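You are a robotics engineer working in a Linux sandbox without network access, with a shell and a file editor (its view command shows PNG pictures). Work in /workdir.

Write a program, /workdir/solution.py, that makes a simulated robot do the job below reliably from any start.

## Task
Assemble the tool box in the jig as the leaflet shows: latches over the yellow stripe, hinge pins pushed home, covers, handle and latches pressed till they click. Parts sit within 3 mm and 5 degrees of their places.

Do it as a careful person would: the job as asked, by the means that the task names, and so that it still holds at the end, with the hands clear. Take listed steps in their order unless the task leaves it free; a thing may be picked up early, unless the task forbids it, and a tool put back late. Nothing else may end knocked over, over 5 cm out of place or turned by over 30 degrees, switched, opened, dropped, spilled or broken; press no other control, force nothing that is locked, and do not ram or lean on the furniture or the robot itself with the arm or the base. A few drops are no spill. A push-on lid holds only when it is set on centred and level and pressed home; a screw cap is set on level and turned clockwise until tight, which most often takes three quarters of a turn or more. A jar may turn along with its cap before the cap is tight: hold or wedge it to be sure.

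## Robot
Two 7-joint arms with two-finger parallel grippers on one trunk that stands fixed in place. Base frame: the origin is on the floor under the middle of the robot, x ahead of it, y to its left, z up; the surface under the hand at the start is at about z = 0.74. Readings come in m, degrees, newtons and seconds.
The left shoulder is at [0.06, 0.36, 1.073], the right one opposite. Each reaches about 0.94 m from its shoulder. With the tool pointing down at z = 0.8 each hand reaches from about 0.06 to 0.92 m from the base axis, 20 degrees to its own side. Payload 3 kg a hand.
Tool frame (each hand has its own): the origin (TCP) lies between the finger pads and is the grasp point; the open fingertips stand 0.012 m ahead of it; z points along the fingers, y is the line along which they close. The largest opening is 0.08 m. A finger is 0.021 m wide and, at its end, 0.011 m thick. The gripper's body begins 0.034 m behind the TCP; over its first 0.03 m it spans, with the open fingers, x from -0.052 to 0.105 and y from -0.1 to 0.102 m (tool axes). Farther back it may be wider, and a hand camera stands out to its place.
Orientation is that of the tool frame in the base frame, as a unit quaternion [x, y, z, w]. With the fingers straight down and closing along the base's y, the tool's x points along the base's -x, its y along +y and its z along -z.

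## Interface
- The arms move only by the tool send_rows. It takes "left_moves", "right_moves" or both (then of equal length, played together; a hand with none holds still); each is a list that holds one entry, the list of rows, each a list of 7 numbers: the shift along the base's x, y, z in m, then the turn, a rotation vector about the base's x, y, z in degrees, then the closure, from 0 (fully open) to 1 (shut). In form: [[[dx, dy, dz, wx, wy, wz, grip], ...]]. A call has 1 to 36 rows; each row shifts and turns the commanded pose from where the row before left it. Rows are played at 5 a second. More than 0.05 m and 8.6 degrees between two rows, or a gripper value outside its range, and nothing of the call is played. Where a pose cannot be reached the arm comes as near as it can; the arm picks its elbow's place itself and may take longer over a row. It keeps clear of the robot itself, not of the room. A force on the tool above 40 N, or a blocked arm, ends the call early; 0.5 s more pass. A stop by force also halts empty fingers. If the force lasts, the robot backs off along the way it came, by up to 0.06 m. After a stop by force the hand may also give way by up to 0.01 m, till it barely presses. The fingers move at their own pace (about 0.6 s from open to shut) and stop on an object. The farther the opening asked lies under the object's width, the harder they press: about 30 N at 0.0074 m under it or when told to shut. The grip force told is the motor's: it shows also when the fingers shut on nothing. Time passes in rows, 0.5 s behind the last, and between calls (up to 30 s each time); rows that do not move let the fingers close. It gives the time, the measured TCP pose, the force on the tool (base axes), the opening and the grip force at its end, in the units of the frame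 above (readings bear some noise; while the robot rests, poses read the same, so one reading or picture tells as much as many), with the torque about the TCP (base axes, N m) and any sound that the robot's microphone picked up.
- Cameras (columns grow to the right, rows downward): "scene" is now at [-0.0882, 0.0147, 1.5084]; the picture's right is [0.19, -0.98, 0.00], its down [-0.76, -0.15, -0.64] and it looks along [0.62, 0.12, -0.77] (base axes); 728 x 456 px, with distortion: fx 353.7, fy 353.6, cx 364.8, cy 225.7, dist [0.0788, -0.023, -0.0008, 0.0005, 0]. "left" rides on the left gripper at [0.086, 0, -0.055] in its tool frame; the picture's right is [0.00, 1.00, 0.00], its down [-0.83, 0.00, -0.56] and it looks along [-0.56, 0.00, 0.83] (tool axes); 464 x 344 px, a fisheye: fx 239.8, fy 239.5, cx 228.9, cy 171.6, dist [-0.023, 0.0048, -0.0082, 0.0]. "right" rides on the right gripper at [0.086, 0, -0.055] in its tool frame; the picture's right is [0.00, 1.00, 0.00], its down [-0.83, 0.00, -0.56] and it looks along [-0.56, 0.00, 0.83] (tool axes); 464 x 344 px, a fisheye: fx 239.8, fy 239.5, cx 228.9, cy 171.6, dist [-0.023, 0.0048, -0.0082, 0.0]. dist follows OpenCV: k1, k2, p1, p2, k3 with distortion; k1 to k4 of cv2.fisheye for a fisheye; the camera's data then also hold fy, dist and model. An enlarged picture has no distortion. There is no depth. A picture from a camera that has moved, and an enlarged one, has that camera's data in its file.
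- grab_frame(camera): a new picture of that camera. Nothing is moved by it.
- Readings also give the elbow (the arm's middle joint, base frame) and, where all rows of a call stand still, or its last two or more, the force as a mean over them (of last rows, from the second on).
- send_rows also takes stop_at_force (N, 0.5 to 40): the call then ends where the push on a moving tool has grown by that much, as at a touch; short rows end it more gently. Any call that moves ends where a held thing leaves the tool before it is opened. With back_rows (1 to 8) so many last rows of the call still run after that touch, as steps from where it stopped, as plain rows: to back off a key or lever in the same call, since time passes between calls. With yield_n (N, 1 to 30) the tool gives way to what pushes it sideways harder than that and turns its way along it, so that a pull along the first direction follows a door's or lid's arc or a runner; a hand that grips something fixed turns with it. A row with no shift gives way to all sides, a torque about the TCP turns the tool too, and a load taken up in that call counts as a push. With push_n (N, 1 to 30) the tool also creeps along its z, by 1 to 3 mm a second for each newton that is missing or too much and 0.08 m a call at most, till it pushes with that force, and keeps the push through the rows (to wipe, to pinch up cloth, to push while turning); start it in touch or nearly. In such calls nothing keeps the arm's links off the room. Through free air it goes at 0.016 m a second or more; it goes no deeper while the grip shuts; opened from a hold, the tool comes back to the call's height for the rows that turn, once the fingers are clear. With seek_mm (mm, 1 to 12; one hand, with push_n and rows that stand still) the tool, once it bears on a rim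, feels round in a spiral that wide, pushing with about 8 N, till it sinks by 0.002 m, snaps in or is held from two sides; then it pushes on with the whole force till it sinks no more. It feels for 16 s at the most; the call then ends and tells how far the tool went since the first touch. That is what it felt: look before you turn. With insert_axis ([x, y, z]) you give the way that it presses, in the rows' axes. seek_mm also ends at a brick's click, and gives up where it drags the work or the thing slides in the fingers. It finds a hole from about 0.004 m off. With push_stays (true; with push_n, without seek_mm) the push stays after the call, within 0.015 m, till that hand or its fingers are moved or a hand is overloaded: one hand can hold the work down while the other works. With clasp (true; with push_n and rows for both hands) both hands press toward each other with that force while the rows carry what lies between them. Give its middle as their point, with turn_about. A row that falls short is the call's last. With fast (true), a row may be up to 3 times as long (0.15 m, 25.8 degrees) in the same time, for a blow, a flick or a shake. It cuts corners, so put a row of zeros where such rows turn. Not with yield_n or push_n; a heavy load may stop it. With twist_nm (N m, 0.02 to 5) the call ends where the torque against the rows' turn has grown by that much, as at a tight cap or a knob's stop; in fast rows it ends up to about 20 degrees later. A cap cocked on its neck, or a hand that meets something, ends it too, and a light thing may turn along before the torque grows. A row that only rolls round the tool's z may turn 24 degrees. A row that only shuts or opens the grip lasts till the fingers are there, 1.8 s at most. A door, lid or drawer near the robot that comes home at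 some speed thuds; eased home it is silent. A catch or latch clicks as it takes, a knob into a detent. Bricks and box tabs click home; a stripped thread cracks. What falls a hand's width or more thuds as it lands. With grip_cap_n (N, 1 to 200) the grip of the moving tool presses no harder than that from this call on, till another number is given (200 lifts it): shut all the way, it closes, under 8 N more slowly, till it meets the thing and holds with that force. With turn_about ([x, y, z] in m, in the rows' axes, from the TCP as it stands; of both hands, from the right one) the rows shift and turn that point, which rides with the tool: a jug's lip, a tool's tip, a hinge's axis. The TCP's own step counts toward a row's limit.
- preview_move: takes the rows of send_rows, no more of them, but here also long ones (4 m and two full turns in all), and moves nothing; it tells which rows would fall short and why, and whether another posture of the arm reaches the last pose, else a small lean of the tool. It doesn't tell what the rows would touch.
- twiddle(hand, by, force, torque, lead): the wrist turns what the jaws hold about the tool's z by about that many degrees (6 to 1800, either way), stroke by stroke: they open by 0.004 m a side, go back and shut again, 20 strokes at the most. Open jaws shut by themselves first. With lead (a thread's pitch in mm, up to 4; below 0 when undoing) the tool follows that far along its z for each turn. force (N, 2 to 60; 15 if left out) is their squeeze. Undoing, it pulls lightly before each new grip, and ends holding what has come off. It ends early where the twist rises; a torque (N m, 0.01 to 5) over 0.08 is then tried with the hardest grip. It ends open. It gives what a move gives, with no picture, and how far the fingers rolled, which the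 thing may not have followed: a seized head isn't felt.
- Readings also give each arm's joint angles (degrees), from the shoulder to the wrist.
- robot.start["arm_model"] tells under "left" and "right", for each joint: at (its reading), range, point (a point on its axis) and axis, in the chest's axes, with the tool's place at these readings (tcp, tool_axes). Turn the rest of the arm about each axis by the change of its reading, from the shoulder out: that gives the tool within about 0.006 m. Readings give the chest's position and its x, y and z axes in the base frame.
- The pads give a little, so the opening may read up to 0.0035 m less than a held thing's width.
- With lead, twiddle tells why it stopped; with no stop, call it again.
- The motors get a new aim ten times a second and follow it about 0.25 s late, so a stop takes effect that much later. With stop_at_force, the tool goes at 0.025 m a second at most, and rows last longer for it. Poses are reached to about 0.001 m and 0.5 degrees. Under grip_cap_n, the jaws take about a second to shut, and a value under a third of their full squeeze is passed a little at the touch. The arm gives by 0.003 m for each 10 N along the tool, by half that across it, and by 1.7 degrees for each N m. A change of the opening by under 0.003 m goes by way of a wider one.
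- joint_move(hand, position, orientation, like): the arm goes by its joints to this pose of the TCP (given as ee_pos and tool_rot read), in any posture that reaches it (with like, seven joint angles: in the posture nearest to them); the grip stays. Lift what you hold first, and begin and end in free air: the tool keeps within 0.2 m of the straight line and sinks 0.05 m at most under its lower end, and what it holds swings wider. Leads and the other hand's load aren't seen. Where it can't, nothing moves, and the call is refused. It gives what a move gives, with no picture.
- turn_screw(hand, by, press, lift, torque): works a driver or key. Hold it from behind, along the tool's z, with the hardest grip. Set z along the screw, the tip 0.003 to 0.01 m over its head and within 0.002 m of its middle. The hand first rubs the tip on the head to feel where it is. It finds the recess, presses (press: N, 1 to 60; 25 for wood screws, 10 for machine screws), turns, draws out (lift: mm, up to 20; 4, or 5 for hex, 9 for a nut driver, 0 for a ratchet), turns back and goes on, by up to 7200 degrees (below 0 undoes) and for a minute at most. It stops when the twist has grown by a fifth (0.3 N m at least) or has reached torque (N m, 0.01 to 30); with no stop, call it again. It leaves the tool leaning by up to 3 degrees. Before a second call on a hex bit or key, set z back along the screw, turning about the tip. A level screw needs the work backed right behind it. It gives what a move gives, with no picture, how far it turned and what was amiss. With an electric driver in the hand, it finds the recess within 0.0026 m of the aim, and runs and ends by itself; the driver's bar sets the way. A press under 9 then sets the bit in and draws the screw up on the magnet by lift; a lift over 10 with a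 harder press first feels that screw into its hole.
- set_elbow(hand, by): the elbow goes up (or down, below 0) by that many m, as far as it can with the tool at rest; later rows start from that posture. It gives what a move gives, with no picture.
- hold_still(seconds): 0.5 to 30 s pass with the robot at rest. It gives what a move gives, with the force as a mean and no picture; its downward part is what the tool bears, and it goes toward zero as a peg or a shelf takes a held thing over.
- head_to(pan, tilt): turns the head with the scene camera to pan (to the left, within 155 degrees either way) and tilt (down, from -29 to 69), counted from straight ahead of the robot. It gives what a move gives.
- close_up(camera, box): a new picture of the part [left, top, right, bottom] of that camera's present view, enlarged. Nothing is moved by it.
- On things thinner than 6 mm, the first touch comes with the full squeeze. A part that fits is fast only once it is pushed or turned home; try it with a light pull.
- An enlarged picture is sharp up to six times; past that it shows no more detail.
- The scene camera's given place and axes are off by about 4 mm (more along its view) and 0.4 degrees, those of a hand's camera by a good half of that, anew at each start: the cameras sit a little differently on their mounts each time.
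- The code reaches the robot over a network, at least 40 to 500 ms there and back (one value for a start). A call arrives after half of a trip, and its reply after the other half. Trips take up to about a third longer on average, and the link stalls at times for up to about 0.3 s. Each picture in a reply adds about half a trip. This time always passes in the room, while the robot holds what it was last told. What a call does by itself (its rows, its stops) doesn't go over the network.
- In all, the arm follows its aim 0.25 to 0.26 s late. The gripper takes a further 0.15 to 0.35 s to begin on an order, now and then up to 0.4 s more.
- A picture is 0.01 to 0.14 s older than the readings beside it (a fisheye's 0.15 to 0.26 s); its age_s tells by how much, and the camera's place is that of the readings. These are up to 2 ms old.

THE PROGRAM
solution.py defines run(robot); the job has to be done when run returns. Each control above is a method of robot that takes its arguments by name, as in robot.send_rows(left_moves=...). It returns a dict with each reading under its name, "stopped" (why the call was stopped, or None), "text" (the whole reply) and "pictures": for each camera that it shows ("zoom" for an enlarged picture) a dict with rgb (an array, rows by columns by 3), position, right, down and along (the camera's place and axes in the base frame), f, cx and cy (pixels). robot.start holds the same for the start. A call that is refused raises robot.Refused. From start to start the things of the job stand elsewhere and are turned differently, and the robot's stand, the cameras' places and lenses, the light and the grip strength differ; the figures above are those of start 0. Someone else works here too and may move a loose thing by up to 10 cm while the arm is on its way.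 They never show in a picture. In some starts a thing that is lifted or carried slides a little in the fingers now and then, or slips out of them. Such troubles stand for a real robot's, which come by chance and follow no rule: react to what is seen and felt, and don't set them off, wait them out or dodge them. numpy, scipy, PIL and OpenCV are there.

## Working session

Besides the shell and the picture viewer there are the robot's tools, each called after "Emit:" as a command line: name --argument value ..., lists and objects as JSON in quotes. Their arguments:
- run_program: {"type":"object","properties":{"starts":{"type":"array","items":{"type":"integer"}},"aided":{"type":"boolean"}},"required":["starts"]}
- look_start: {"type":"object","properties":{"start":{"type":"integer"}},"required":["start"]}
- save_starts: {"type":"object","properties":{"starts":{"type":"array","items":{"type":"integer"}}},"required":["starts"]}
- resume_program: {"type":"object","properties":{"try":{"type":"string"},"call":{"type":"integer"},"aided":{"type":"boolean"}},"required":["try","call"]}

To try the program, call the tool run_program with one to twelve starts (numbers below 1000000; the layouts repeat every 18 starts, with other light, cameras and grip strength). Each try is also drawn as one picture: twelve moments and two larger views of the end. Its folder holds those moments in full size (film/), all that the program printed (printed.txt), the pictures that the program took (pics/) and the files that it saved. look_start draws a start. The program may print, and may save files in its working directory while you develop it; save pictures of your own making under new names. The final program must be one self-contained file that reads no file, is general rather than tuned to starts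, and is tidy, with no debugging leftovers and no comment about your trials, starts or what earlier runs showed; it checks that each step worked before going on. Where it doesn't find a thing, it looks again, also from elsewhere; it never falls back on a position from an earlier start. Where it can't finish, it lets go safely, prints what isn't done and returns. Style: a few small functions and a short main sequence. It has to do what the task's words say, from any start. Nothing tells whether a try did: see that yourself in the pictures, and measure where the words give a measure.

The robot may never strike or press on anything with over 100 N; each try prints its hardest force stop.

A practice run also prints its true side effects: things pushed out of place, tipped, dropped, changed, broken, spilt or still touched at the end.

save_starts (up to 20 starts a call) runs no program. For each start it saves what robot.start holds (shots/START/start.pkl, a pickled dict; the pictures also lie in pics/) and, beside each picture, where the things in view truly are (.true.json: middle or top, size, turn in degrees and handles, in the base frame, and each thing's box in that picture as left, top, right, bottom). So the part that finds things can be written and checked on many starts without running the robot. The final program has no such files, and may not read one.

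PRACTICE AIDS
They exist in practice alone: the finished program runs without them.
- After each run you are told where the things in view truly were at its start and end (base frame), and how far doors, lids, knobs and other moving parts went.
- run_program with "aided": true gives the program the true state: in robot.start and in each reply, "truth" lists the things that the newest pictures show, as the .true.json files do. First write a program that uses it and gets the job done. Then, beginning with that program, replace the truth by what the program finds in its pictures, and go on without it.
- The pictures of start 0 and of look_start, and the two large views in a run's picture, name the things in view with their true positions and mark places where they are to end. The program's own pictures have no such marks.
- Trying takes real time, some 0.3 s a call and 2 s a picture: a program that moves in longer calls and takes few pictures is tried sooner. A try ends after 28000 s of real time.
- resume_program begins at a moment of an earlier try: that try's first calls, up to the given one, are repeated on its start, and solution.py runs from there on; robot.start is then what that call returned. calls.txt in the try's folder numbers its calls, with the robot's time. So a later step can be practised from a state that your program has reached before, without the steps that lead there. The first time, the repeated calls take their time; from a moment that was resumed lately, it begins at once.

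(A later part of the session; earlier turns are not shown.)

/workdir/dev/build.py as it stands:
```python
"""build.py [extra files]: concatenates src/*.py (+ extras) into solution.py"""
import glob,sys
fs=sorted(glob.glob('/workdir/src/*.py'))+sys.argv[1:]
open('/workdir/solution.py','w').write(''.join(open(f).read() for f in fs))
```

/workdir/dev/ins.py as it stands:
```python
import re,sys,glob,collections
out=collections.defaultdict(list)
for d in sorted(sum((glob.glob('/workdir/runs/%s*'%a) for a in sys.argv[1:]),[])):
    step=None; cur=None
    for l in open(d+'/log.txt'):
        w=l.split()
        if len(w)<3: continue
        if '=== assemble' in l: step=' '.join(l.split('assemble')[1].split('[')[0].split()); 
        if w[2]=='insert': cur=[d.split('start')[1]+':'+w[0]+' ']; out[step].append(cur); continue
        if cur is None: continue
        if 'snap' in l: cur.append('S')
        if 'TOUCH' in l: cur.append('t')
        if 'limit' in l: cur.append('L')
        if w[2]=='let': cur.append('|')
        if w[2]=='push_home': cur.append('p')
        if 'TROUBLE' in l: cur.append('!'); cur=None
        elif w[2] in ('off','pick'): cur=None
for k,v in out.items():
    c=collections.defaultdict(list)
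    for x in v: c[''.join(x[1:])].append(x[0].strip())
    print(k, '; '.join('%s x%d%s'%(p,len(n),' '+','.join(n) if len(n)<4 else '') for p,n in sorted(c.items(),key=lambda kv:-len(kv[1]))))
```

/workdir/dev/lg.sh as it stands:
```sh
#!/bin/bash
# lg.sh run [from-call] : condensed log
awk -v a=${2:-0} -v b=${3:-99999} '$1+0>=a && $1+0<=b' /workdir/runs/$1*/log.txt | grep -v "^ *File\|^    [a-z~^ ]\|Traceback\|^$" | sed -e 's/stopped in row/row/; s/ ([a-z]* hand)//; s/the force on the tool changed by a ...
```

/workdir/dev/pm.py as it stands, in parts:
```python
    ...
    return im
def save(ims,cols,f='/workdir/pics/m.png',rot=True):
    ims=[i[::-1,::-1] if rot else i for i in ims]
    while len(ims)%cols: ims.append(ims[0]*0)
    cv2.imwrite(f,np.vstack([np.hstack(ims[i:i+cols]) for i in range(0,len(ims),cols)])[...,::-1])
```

```bash
cd /workdir; W=170 dev/lg.sh 031_start33 | grep -v "study\|fit \|search"; awk '$1>=113 && $1<=126' runs/031_start33/all.txt | cut -c1-80
```

```text
109 0.0 drag LATCH@[539 -11 747] Hold(left c0.4 w0 at [552 -18 763] spin 180 lean [0 10] post [36 42 0 102 8 43 -150]) [3 -34.9 0]
113 168.8 ! left row 6: TOUCH [] at [552.1 -18 767.3] F [1.0, 0.0, 0.8] w 0.1
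151 216.5 examined latch [143, 147, 151] [545.1 -22.8 755.1] (array([542 , -39.4, 746.8]), [-0.0, 1.0, -0.0], 4) real 7
151 216.5 RESULT latch [3 -34.9 0] [2.6 -28.1 0] False [-0 1 -0]
151 216.5 drag LATCH@[406 -59 750] Hold(left c0.7 w0 at [424 -67 767] spin -30 lean [5 9] post [48 35 0 115 5 38 14]) [-33.9 -8.7 0]
155 235.5 ! left row 7: TOUCH [] at [424.2 -67.3 769.8] F [0.1, -0.1, -0.4] w 0.0
170 256.5 unlike left [54 -2 0 135 0 47 0] [43 -2 11 135 0 47 0]
174 261.1 unlike left [50 0 0 132 0 47 -63] [41 0 9 132 0 47 -63]
192 284.2 examined latch [184, 188, 192] [386.1 -58.5 762.6] (array([386.2, -63.3, 746.8]), [0.0, 1.0, 0.0], 104) real 6
192 284.2 RESULT latch [-33.9 -8.7 0] [-19.4 -4.2 -2.8] False [0 1 0]
192 284.2 drag HOLDER@[488 -232 747] Hold(right c2.1 w0 at [495 -245 760] spin 119 lean [23 13] post [9 26 0 134 44 37 -150]) [-69.4 -9 0]
199 308.0 ! right row 5: TOUCH [] at [495.1 -245.6 768] F [-0.2, 0.1, -0.3] w 0.0
236 356.2 examined holder [228, 232, 236] [476.7 -223.6 761] (array([474.2, -227.4, 747]), [-0.0, 0.0, -1.0], 93) real 6
236 356.2 RESULT holder [-69.4 -9 0] [-13.6 5.1 0] False [-0 0 -1]
236 356.2 drag HANDLE@[501 -118 765] Hold(left c0.1 w0 at [514 -118 800] spin 180 lean [0 10] post [45 43 0 93 9 49 -141]) [-0.7 -35 0]
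240 372.0 ! left row 7: TOUCH [] at [513.5 -118 801.8] F [-0.2, 0.3, 0.2] w 0.0
277 415.9 examined handle [269, 273, 277] [491.5 -135.4 771.7] (array([490.5, -145.5, 765.3]), [0.0, 0.0, 1.0], 88) real 17
277 415.9 RESULT handle [-0.7 -35 0] [-10.7 -27.1 0] False [0 0 1]
277 415.9 drag COVER@[475 -394 750] Hold(right c1.1 w0 at [482 -407 767] spin 119 lean [23 13] post [-11 25 0 135 30 41 -158]) [-69.7 6.6 0]
285 451.5 ! right row 5: TOUCH [] at [483 -406.7 774.2] F [0.1, -1.6, -0.3] w 0.0
321 496.5 examined cover [313, 317, 321] [412.6 -396.4 772.9] (array([406.2, -387 , 750.5]), [0.0, 0.0, 1.0], -96) real 6
321 496.5 RESULT cover [-69.7 6.6 0] [-68.8 6.8 0] False [0 0 1]
321 496.5 drag red@[496 503 769] Hold(left c0.6 w0 at [502 514 807] spin -120 lean [-9 5] post [-20 19 0 137 12 31 -150]) [-35 -1.5 0]
328 518.3 ! left row 7: TOUCH [] at [503.1 514.7 809.9] F [-0.8, 0.4, -0.6] w 0.2
364 562.8 examined red cup [356, 360, 364] [462.6 499.9 778.6] (array([461.4, 500.5, 769.2]), [0.0, -0.0, 1.0], 153) real 6
364 562.8 RESULT red cup [-35 -1.5 0] [-34.8 -2.6 0] False [0 -0 1]
113 168.8 l 7 3 [552.1 -18.  767.3] [1.0, 0.0, 0.8] 0.1 [  36   42    0  102    
114 170.1 l 3  [552.2 -18.1 767.2] [0.0, 0.7, 2.5] 0.1 [  36   42    0  102    9
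115 171.3 l 3  [552.7 -18.1 767.1] [0.8, 0.5, 4.6] 0.1 [  36   42    0  102    9
116 172.6 l 3  [553.1 -18.  767.1] [0.9, -0.9, 3.5] 0.1 [  36   42    0  102    
117 173.8 l 3  [553.9 -18.  767. ] [0.0, -0.8, 5.2] 0.1 [  36   42    0  102    
118 175.1 l 3  [553.7 -18.1 767. ] [0.9, 1.7, 7.7] 0.1 [  36   42    0  102    9
119 177.5 l 9 20 [557.  -49.8 767.1] [0.3, 7.1, 10.4] 0.1 [  38   45    0   96  
120 178.4 l 1  [555.6 -51.  792.4] [-0.6, -0.1, 0.1] 0.1 [  37   42    0   97   
121 179.4 l 2  [553.3 -50.7 862.8] [0.2, -0.2, -1.2] 0.1 [  38   34    0   98   
122 183.5 l 0  [ 380.1  540.3 1129.9] [-0.2, 1.8, -1.1] 0.1 [-29 -34   0 143   0
123 184.8 l 3  [ 380.1  540.2 1130. ] [-0.2, -0.4, 0.3] 0.1 [-29 -34   0 143   0
```

```bash
cd /workdir && python dev/build.py dev/x_trace.py && cp -r src /tmp/src_032
```

```text
(no output)
```

Emit:
run_program --starts '[50,46,19,22,23,25,29,30]'

```text
start 50: the program ran to its end; ended at 1727 s after 911 calls; force stops 2, the hardest at 40 N; side effects: none; picture: runs/032_start50/film.png
truly, at the start (base frame, m): tool box body middle [0.729, 0.303, 0.784], turned -89.0 degrees; small box lid middle [0.819, -0.398, 0.756], turned -83.0 degrees; divider middle [0.538, 0.137, 0.772], turned -90.0 degrees; divider middle [0.538, 0.093, 0.772], turned -90.0 degrees; parts cup middle [0.568, 0.462, 0.769], turned 74.0 degrees; parts cup middle [0.493, 0.285, 0.769], turned -67.0 degrees; parts cup middle [0.589, 0.345, 0.769], turned -82.0 degrees; parts cup middle [0.595, 0.236, 0.769], turned -82.0 degrees; hinge pin middle [0.525, 0.032, 0.765], turned -90.0 degrees; bit holder middle [0.522, -0.284, 0.747], turned -47.0 degrees; hinge pin middle [0.525, -0.012, 0.765], turned -90.0 degrees; bit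 holder middle [0.464, -0.071, 0.747], turned -173.0 degrees; compartment cover middle [0.608, -0.39, 0.75], turned -102.0 degrees; clip latch middle [0.824, -0.082, 0.754], turned 45.0 degrees; compartment cover middle [0.519, -0.57, 0.75], turned 152.0 degrees; clip latch middle [0.808, -0.165, 0.758], turned 103.0 degrees
truly, at the end (base frame, m): tool box body middle [0.719, -0.051, 0.796], turned -90.0 degrees; small box lid middle [0.718, -0.05, 0.832], turned -90.0 degrees; divider middle [0.715, -0.094, 0.784], turned -90.0 degrees; divider middle [0.716, -0.008, 0.784], turned 90.0 degrees; parts cup middle [0.747, 0.037, 0.785], turned -90.0 degrees; parts cup middle [0.686, 0.037, 0.785], turned 90.0 degrees; parts cup middle [0.686, -0.138, 0.785], turned 90.0 degrees; parts cup middle [0.747, -0.137, 0.785], turned -90.0 degrees; hinge pin middle [0.789, -0.162, 0.832], turned 0.0 degrees; bit holder middle [0.716, 0.05, 0.833], turned 90.0 degrees; hinge pin middle [0.79, 0.06, 0.832], turned -180.0 degrees; bit holder middle [0.715, -0.151, 0.833], turned 90.0 degrees; compartment cover middle [0.716, 0.05, 0.854], turned 89.0 degrees; clip latch middle [0.642, -0.125, 0.832], turned -89.0 degrees; compartment cover middle [0.715, -0.151, 0.854], turned 90.0 degrees; clip latch middle [0.643, 0.025, 0.832], turned -90.0 degrees
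138 the latch has slipped out of the fingers
195 the latch has slipped out of the fingers
243 the latch has slipped out of the fingers
561 the lid does not sit in its place

start 46: the program ran to its end; ended at 1192 s after 673 calls; force stops 0; side effects: none; picture: runs/032_start46/film.png
truly, at the start (base frame, m): tool box body middle [0.802, 0.258, 0.784], turned -95.0 degrees; small box lid middle [0.772, -0.42, 0.756], turned -91.0 degrees; divider middle [0.588, 0.087, 0.772], turned -90.0 degrees; divider middle [0.588, 0.043, 0.772], turned -90.0 degrees; parts cup middle [0.57, 0.431, 0.769], turned -29.0 degrees; parts cup middle [0.546, 0.28, 0.769], turned 8.0 degrees; parts cup middle [0.647, 0.317, 0.769], turned -106.0 degrees; parts cup middle [0.645, 0.215, 0.769], turned -86.0 degrees; hinge pin middle [0.575, -0.018, 0.765], turned -90.0 degrees; bit holder middle [0.585, -0.302, 0.747], turned -107.0 degrees; hinge pin middle [0.575, -0.062, 0.765], turned -90.0 degrees; bit holder middle [0.59, -0.36, 0.747], turned -87.0 degrees; compartment cover middle [0.573, -0.438, 0.75], turned -103.0 degrees; clip latch middle [0.749, -0.266, 0.755], turned -89.0 degrees; compartment cover middle [0.657, -0.657, 0.75], turned 58.0 degrees; clip latch middle [0.513, -0.057, 0.747], turned -36.0 degrees
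truly, at the end (base frame, m): tool box body middle [0.769, -0.1, 0.796], turned -90.0 degrees; small box lid middle [0.768, -0.1, 0.832], turned -90.0 degrees; divider middle [0.765, -0.143, 0.784], turned -90.0 degrees; divider middle [0.766, -0.056, 0.784], turned 90.0 degrees; parts cup middle [0.733, -0.013, 0.785], turned 90.0 degrees; parts cup middle [0.796, -0.013, 0.785], turned -90.0 degrees; parts cup middle [0.734, -0.186, 0.785], turned -90.0 degrees; parts cup middle [0.796, -0.187, 0.785], turned -90.0 degrees; hinge pin middle [0.839, 0.012, 0.832], turned -179.0 degrees; bit holder middle [0.764, 0.001, 0.833], turned 90.0 degrees; hinge pin middle [0.839, -0.211, 0.832], turned 0.0 degrees; bit holder middle [0.765, -0.2, 0.833], turned 90.0 degrees; compartment cover middle [0.765, 0.0, 0.854], turned 90.0 degrees; clip latch middle [0.692, -0.025, 0.832], turned -90.0 degrees; compartment cover middle [0.766, -0.2, 0.854], turned 90.0 degrees; clip latch middle [0.693, -0.175, 0.832], turned -90.0 degrees
290 the red cup is not where it was

start 19: the program ran to its end; ended at 1167 s after 590 calls; force stops 0; side effects: none; picture: runs/032_start19/film.png
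truly, at the start (base frame, m): tool box body middle [0.891, 0.481, 0.784], turned 36.0 degrees; small box lid middle [0.841, -0.314, 0.756], turned -116.0 degrees; divider middle [0.588, 0.287, 0.772], turned -90.0 degrees; divider middle [0.588, 0.243, 0.772], turned -90.0 degrees; parts cup middle [0.595, 0.492, 0.769], turned -5.0 degrees; parts cup middle [0.536, 0.384, 0.769], turned 159.0 degrees; parts cup middle [0.549, 0.597, 0.769], turned 14.0 degrees; parts cup middle [0.658, 0.396, 0.769], turned -90.0 degrees; hinge pin middle [0.575, 0.182, 0.765], turned -90.0 degrees; bit holder middle [0.623, -0.108, 0.747], turned -86.0 degrees; hinge pin middle [0.575, 0.138, 0.765], turned -90.0 degrees; bit holder middle [0.597, -0.162, 0.747], turned -88.0 degrees; compartment cover middle [0.571, -0.225, 0.75], turned -86.0 degrees; clip latch middle [0.642, 0.336, 0.747], turned 88.0 degrees; compartment cover middle [0.608, -0.352, 0.75], turned -102.0 degrees; clip latch middle [0.519, -0.061, 0.75], turned 160.0 degrees
truly, at the end (base frame, m): tool box body middle [0.77, 0.1, 0.796], turned -90.0 degrees; small box lid middle [0.768, 0.1, 0.832], turned -90.0 degrees; divider middle [0.766, 0.057, 0.784], turned 90.0 degrees; divider middle [0.766, 0.143, 0.784], turned 90.0 degrees; parts cup middle [0.797, 0.187, 0.785], turned 90.0 degrees; parts cup middle [0.734, 0.188, 0.785], turned 90.0 degrees; parts cup middle [0.735, 0.013, 0.785], turned 90.0 degrees; parts cup middle [0.797, 0.013, 0.785], turned 90.0 degrees; hinge pin middle [0.839, 0.211, 0.832], turned 180.0 degrees; bit holder middle [0.765, 0.2, 0.833], turned -90.0 degrees; hinge pin middle [0.84, -0.011, 0.832], turned 0.0 degrees; bit holder middle [0.766, -0.001, 0.833],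 turned 90.0 degrees; compartment cover middle [0.766, 0.2, 0.854], turned -90.0 degrees; clip latch middle [0.693, 0.025, 0.832], turned -90.0 degrees; compartment cover middle [0.766, 0.0, 0.854], turned 90.0 degrees; clip latch middle [0.693, 0.175, 0.832], turned -90.0 degrees

start 22: the program ran to its end; ended at 1163 s after 618 calls; force stops 0; side effects: none; picture: runs/032_start22/film.png
truly, at the start (base frame, m): tool box body middle [0.656, 0.296, 0.784], turned 87.0 degrees; small box lid middle [0.66, -0.399, 0.756], turned -102.0 degrees; divider middle [0.438, 0.137, 0.772], turned -90.0 degrees; divider middle [0.438, 0.093, 0.772], turned -90.0 degrees; parts cup middle [0.391, 0.477, 0.769], turned -88.0 degrees; parts cup middle [0.388, 0.213, 0.769], turned -92.0 degrees; parts cup middle [0.521, 0.364, 0.769], turned -82.0 degrees; parts cup middle [0.51, 0.222, 0.769], turned -74.0 degrees; hinge pin middle [0.425, 0.032, 0.765], turned -90.0 degrees; bit holder middle [0.357, -0.261, 0.747], turned -160.0 degrees; hinge pin middle [0.425, -0.012, 0.765], turned -90.0 degrees; bit holder middle [0.368, -0.022, 0.747], turned 158.0 degrees; compartment cover middle [0.454, -0.358, 0.75], turned -93.0 degrees; clip latch middle [0.437, -0.106, 0.75], turned -9.0 degrees; compartment cover middle [0.503, -0.517, 0.75], turned 174.0 degrees; clip latch middle [0.331, -0.153, 0.747], turned -150.0 degrees
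truly, at the end (base frame, m): tool box body middle [0.619, -0.05, 0.796], turned -90.0 degrees; small box lid middle [0.618, -0.05, 0.832], turned -90.0 degrees; divider middle [0.616, -0.006, 0.784], turned -90.0 degrees; divider middle [0.616, -0.093, 0.784], turned -90.0 degrees; parts cup middle [0.586, 0.037, 0.785], turned -90.0 degrees; parts cup middle [0.647, 0.039, 0.785], turned 90.0 degrees; parts cup middle [0.585, -0.137, 0.785], turned 90.0 degrees; parts cup middle [0.646, -0.136, 0.785], turned 90.0 degrees; hinge pin middle [0.689, 0.062, 0.832], turned -179.0 degrees; bit holder middle [0.615, 0.051, 0.833], turned -90.0 degrees; hinge pin middle [0.689, -0.161, 0.832], turned 1.0 degrees; bit holder middle [0.615, -0.15, 0.833], turned 90.0 degrees; compartment cover middle [0.615, 0.05, 0.854], turned -90.0 degrees; clip latch middle [0.542, 0.025, 0.832], turned -90.0 degrees; compartment cover middle [0.615, -0.15, 0.854], turned -90.0 degrees; clip latch middle [0.542, -0.125, 0.832], turned -90.0 degrees

start 23: the program ran to its end; ended at 1012 s after 603 calls; force stops 1, the hardest at 40 N; side effects: none; picture: runs/032_start23/film.png
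truly, at the start (base frame, m): tool box body middle [0.76, 0.347, 0.784], turned 169.0 degrees; small box lid middle [0.705, -0.356, 0.756], turned 92.0 degrees; divider middle [0.488, 0.187, 0.772], turned -90.0 degrees; divider middle [0.488, 0.143, 0.772], turned -90.0 degrees; parts cup middle [0.538, 0.534, 0.769], turned -101.0 degrees; parts cup middle [0.445, 0.303, 0.769], turned -104.0 degrees; parts cup middle [0.54, 0.423, 0.769], turned -92.0 degrees; parts cup middle [0.566, 0.291, 0.769], turned -89.0 degrees; hinge pin middle [0.475, 0.082, 0.765], turned -90.0 degrees; bit holder middle [0.522, -0.201, 0.747], turned -86.0 degrees; hinge pin middle [0.475, 0.038, 0.765], turned -90.0 degrees; bit holder middle [0.491, -0.254, 0.747], turned -90.0 degrees; compartment cover middle [0.485, -0.342, 0.75], turned -81.0 degrees; clip latch middle [0.53, 0.029, 0.747], turned 3.0 degrees; compartment cover middle [0.53, -0.5, 0.75], turned -35.0 degrees; clip latch middle [0.41, -0.219, 0.747], turned -5.0 degrees
truly, at the end (base frame, m): tool box body middle [0.67, 0.001, 0.796], turned -90.0 degrees; small box lid middle [0.668, 0.0, 0.832], turned -90.0 degrees; divider middle [0.666, -0.043, 0.784], turned -90.0 degrees; divider middle [0.666, 0.044, 0.784], turned -90.0 degrees; parts cup middle [0.697, 0.086, 0.785], turned 90.0 degrees; parts cup middle [0.636, 0.087, 0.785], turned -90.0 degrees; parts cup middle [0.635, -0.087, 0.785], turned 90.0 degrees; parts cup middle [0.696, -0.086, 0.785], turned 90.0 degrees; hinge pin middle [0.74, 0.112, 0.832], turned -180.0 degrees; bit holder middle [0.665, 0.1, 0.833], turned 90.0 degrees; hinge pin middle [0.74, -0.111, 0.832], turned 0.0 degrees; bit holder middle [0.665, -0.1, 0.833],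 turned -90.0 degrees; compartment cover middle [0.665, 0.1, 0.854], turned 90.0 degrees; clip latch middle [0.592, 0.075, 0.832], turned -90.0 degrees; compartment cover middle [0.665, -0.1, 0.854], turned -90.0 degrees; clip latch middle [0.592, -0.075, 0.832], turned -90.0 degrees

start 25: the program ran to its end; ended at 1022 s after 625 calls; force stops 0; side effects: none; picture: runs/032_start25/film.png
truly, at the start (base frame, m): tool box body middle [0.668, 0.456, 0.784], turned -79.0 degrees; small box lid middle [0.69, -0.343, 0.756], turned 169.0 degrees; divider middle [0.438, 0.237, 0.772], turned -90.0 degrees; divider middle [0.438, 0.193, 0.772], turned -90.0 degrees; parts cup middle [0.444, 0.452, 0.769], turned 171.0 degrees; parts cup middle [0.405, 0.323, 0.769], turned -109.0 degrees; parts cup middle [0.442, 0.589, 0.769], turned 38.0 degrees; parts cup middle [0.506, 0.31, 0.769], turned -98.0 degrees; hinge pin middle [0.425, 0.132, 0.765], turned -90.0 degrees; bit holder middle [0.531, -0.16, 0.747], turned -80.0 degrees; hinge pin middle [0.425, 0.088, 0.765], turned -90.0 degrees; bit holder middle [0.417, -0.192, 0.747], turned 84.0 degrees; compartment cover middle [0.439, -0.286, 0.75], turned -86.0 degrees; clip latch middle [0.683, -0.181, 0.747], turned -30.0 degrees; compartment cover middle [0.421, -0.426, 0.75], turned 142.0 degrees; clip latch middle [0.373, -0.011, 0.75], turned 165.0 degrees
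truly, at the end (base frame, m): tool box body middle [0.62, 0.05, 0.796], turned -90.0 degrees; small box lid middle [0.618, 0.05, 0.832], turned -90.0 degrees; divider middle [0.616, 0.007, 0.784], turned -90.0 degrees; divider middle [0.616, 0.093, 0.784], turned -90.0 degrees; parts cup middle [0.585, 0.137, 0.785], turned 90.0 degrees; parts cup middle [0.646, 0.137, 0.785], turned -90.0 degrees; parts cup middle [0.586, -0.037, 0.785], turned 90.0 degrees; parts cup middle [0.647, -0.037, 0.785], turned 90.0 degrees; hinge pin middle [0.69, -0.061, 0.832], turned -1.0 degrees; bit holder middle [0.616, -0.051, 0.833], turned 90.0 degrees; hinge pin middle [0.69, 0.161, 0.832], turned -179.0 degrees; compartment cover middle [0.616, 0.15, 0.854], turned 90.0 degrees; clip latch middle [0.543, 0.125, 0.832], turned -90.0 degrees; compartment cover middle [0.616, -0.051, 0.854], turned 90.0 degrees; clip latch middle [0.543, -0.025, 0.832], turned -90.0 degrees; short handle middle [0.616, 0.05, 0.851], turned -90.0 degrees
202 the red cup has slipped out of the fingers

start 29: the program ran to its end; ended at 1004 s after 607 calls; force stops 0; side effects: none; picture: runs/032_start29/film.png
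truly, at the start (base frame, m): tool box body middle [0.692, 0.537, 0.784], turned 98.0 degrees; small box lid middle [0.739, -0.279, 0.756], turned -12.0 degrees; divider middle [0.438, 0.287, 0.772], turned -90.0 degrees; divider middle [0.438, 0.243, 0.772], turned -90.0 degrees; parts cup middle [0.41, 0.598, 0.769], turned 8.0 degrees; parts cup middle [0.383, 0.391, 0.769], turned 121.0 degrees; parts cup middle [0.523, 0.522, 0.769], turned -103.0 degrees; parts cup middle [0.55, 0.351, 0.769], turned -93.0 degrees; hinge pin middle [0.425, 0.182, 0.765], turned -90.0 degrees; bit holder middle [0.514, -0.135, 0.747], turned 160.0 degrees; hinge pin middle [0.425, 0.138, 0.765], turned -90.0 degrees; bit holder middle [0.534, -0.294, 0.747], turned 164.0 degrees; compartment cover middle [0.413, -0.231, 0.75], turned -91.0 degrees; clip latch middle [0.468, -0.016, 0.747], turned 38.0 degrees; compartment cover middle [0.424, -0.371, 0.75], turned 147.0 degrees; clip latch middle [0.342, 0.059, 0.747], turned -83.0 degrees
truly, at the end (base frame, m): tool box body middle [0.619, 0.1, 0.796], turned -90.0 degrees; small box lid middle [0.618, 0.1, 0.832], turned -90.0 degrees; divider middle [0.615, 0.057, 0.784], turned 90.0 degrees; divider middle [0.616, 0.144, 0.784], turned -90.0 degrees; parts cup middle [0.645, 0.187, 0.785], turned 90.0 degrees; parts cup middle [0.585, 0.187, 0.785], turned 90.0 degrees; parts cup middle [0.585, 0.012, 0.785], turned -90.0 degrees; parts cup middle [0.646, 0.014, 0.785], turned 90.0 degrees; hinge pin middle [0.689, 0.211, 0.832], turned -179.0 degrees; bit holder middle [0.616, -0.001, 0.833], turned -90.0 degrees; hinge pin middle [0.69, -0.011, 0.832], turned 0.0 degrees; bit holder middle [0.615, 0.2, 0.833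], turned -90.0 degrees; compartment cover middle [0.615, 0.2, 0.854], turned 90.0 degrees; clip latch middle [0.542, 0.175, 0.832], turned -90.0 degrees; compartment cover middle [0.616, 0.0, 0.854], turned 90.0 degrees; clip latch middle [0.543, 0.025, 0.832], turned -90.0 degrees

start 30: the program ran to its end; ended at 966 s after 588 calls; force stops 0; side effects: none; picture: runs/032_start30/film.png
truly, at the start (base frame, m): tool box body middle [0.715, 0.417, 0.784], turned 138.0 degrees; small box lid middle [0.613, -0.259, 0.756], turned -89.0 degrees; divider middle [0.438, 0.237, 0.772], turned -90.0 degrees; divider middle [0.438, 0.193, 0.772], turned -90.0 degrees; parts cup middle [0.462, 0.453, 0.769], turned -85.0 degrees; parts cup middle [0.393, 0.335, 0.769], turned -84.0 degrees; parts cup middle [0.444, 0.584, 0.769], turned 78.0 degrees; parts cup middle [0.498, 0.345, 0.769], turned -61.0 degrees; hinge pin middle [0.425, 0.132, 0.765], turned -90.0 degrees; bit holder middle [0.425, -0.124, 0.747], turned 116.0 degrees; hinge pin middle [0.425, 0.088, 0.765], turned -90.0 degrees; bit holder middle [0.348, -0.113, 0.747], turned -175.0 degrees; compartment cover middle [0.465, -0.279, 0.75], turned -172.0 degrees; clip latch middle [0.379, -0.266, 0.747], turned 93.0 degrees; compartment cover middle [0.423, -0.455, 0.75], turned 129.0 degrees; clip latch middle [0.352, 0.112, 0.747], turned -87.0 degrees
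truly, at the end (base frame, m): tool box body middle [0.619, 0.05, 0.796], turned -90.0 degrees; small box lid middle [0.618, 0.05, 0.832], turned -90.0 degrees; divider middle [0.616, 0.007, 0.784], turned -90.0 degrees; divider middle [0.616, 0.094, 0.784], turned -90.0 degrees; parts cup middle [0.585, 0.137, 0.785], turned -90.0 degrees; parts cup middle [0.646, 0.138, 0.785], turned -90.0 degrees; parts cup middle [0.586, -0.038, 0.785], turned 90.0 degrees; parts cup middle [0.647, -0.037, 0.785], turned 90.0 degrees; hinge pin middle [0.689, 0.161, 0.832], turned -179.0 degrees; bit holder middle [0.616, -0.05, 0.833], turned 90.0 degrees; hinge pin middle [0.69, -0.061, 0.832], turned 0.0 degrees; compartment cover middle [0.615, 0.15, 0.854], turned 90.0 degrees; clip latch middle [0.543, -0.026, 0.832], turned -90.0 degrees; compartment cover middle [0.616, -0.05, 0.854], turned 90.0 degrees; clip latch middle [0.542, 0.124, 0.832], turned -89.0 degrees; short handle middle [0.616, 0.05, 0.851], turned -90.0 degrees
86 the body is not where it was
```

```bash
cd /workdir && cp solution.py /tmp/solution_032.py && cat > dev/ends.py <<'EOF'
"""ends.py RUNPREFIX : montage of the last film frame (box crop) and of the frame before the lid goes on"""
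import sys,glob,cv2,numpy as np,os
ims=[]
for d in sorted(glob.glob('/workdir/runs/%s*'%sys.argv[1])):
    f=cv2.imread(d+'/film.png')[600:,:640]
    last=cv2.imread(sorted(glob.glob(d+'/film/*.png'))[-1])
    h=cv2.cvtColor(last,cv2.COLOR_BGR2HSV); m=((h[...,0]>32)&(h[...,0]<56)&(h[...,1]>120)&(h[...,2]>60)).astype('f4')
    m=cv2.blur(m,(61,41)); x,y=cv2.minMaxLoc(m)[3]
    c=cv2.resize(cv2.getRectSubPix(last,(140,110),(x,y+5)),None,fx=3,fy=3,interpolation=cv2.INTER_CUBIC)
    ims.append(cv2.putText(c,d.split('start')[1],(5,25),0,0.9,(255,0,255),2))
while len(ims)%4: ims.append(ims[0]*0)
cv2.imwrite('/workdir/pics/m.png',np.vstack([np.hstack(ims[i:i+4]) for i in range(0,len(ims),4)]))
EOF
python dev/ends.py 032; python dev/ins.py 032
```

```text
body | x5; t| x2 22:116,50:305; tt| x1 23:98
divider | x16
yellow cup | x16
red cup | x15; t| x1 23:212; ! x1 25:200
lid | x7; ttttttttt|! x1 50:484; t| x1 50:605
pin |p x15; t|p x1 23:317
holder |pt x13; |p x3 19:388,29:390,46:455
cover S| x16
handle S| x6; St| x2 25:491,50:788
latch S| x12; St| x2 25:550,30:530; tS| x1 50:834; ttS| x1 50:880
```

View /workdir/pics/m.png

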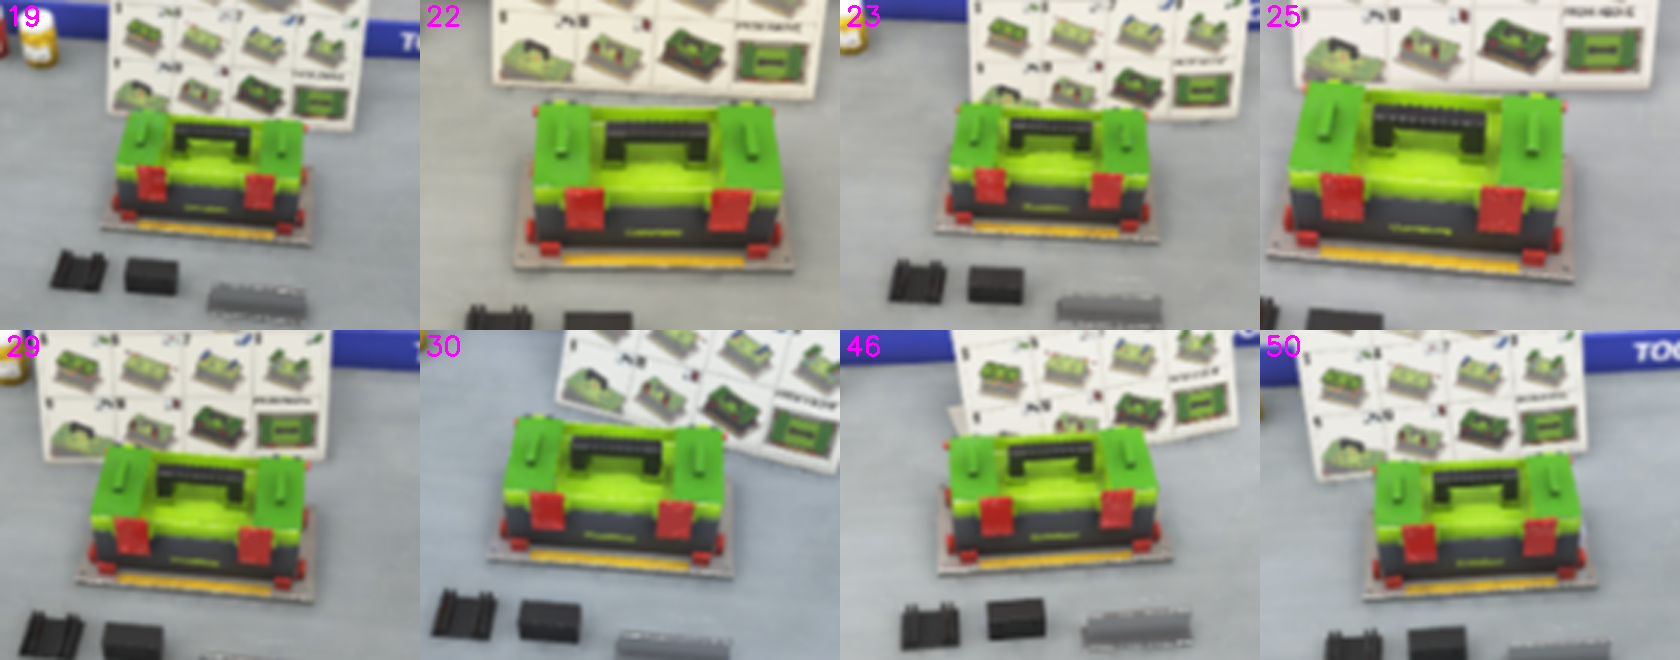

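```bash
cd /workdir && ls && wc -l src/*.py && ls tries 2>/dev/null | tail -20; cat dev/build.py; cat dev/lg.sh
```

```text
dev
pics
runs
shots
solution.py
src
start0
tr.py
   203 src/a_geometry.py
    86 src/b_models.py
   198 src/c_fit.py
   196 src/d_motion.py
   261 src/e_find.py
   118 src/f_kinds.py
   304 src/g_bench.py
   223 src/h_plan.py
   350 src/i_work.py
    67 src/j_main.py
  2006 total
"""build.py [extra files]: concatenates src/*.py (+ extras) into solution.py"""
import glob,sys
fs=sorted(glob.glob('/workdir/src/*.py'))+sys.argv[1:]
open('/workdir/solution.py','w').write(''.join(open(f).read() for f in fs))
#!/bin/bash
# lg.sh run [from-call] : condensed log
awk -v a=${2:-0} -v b=${3:-99999} '$1+0>=a && $1+0<=b' /workdir/runs/$1*/log.txt | grep -v "^ *File\|^    [a-z~^ ]\|Traceback\|^$" | sed -e 's/stopped in row/row/; s/ ([a-z]* hand)//; s/the force on the tool changed by as much as was asked.*com[a-z ]*/TOUCH/; s/  */ /g; s/\[ /[/g; s/ \]/]/g; s/\. / /g; s/\.\]/]/g' | cut -c1-${W:-200}
```

```bash
cd /workdir; diff -rq src /tmp/src_032
```

```text
(no output)
```

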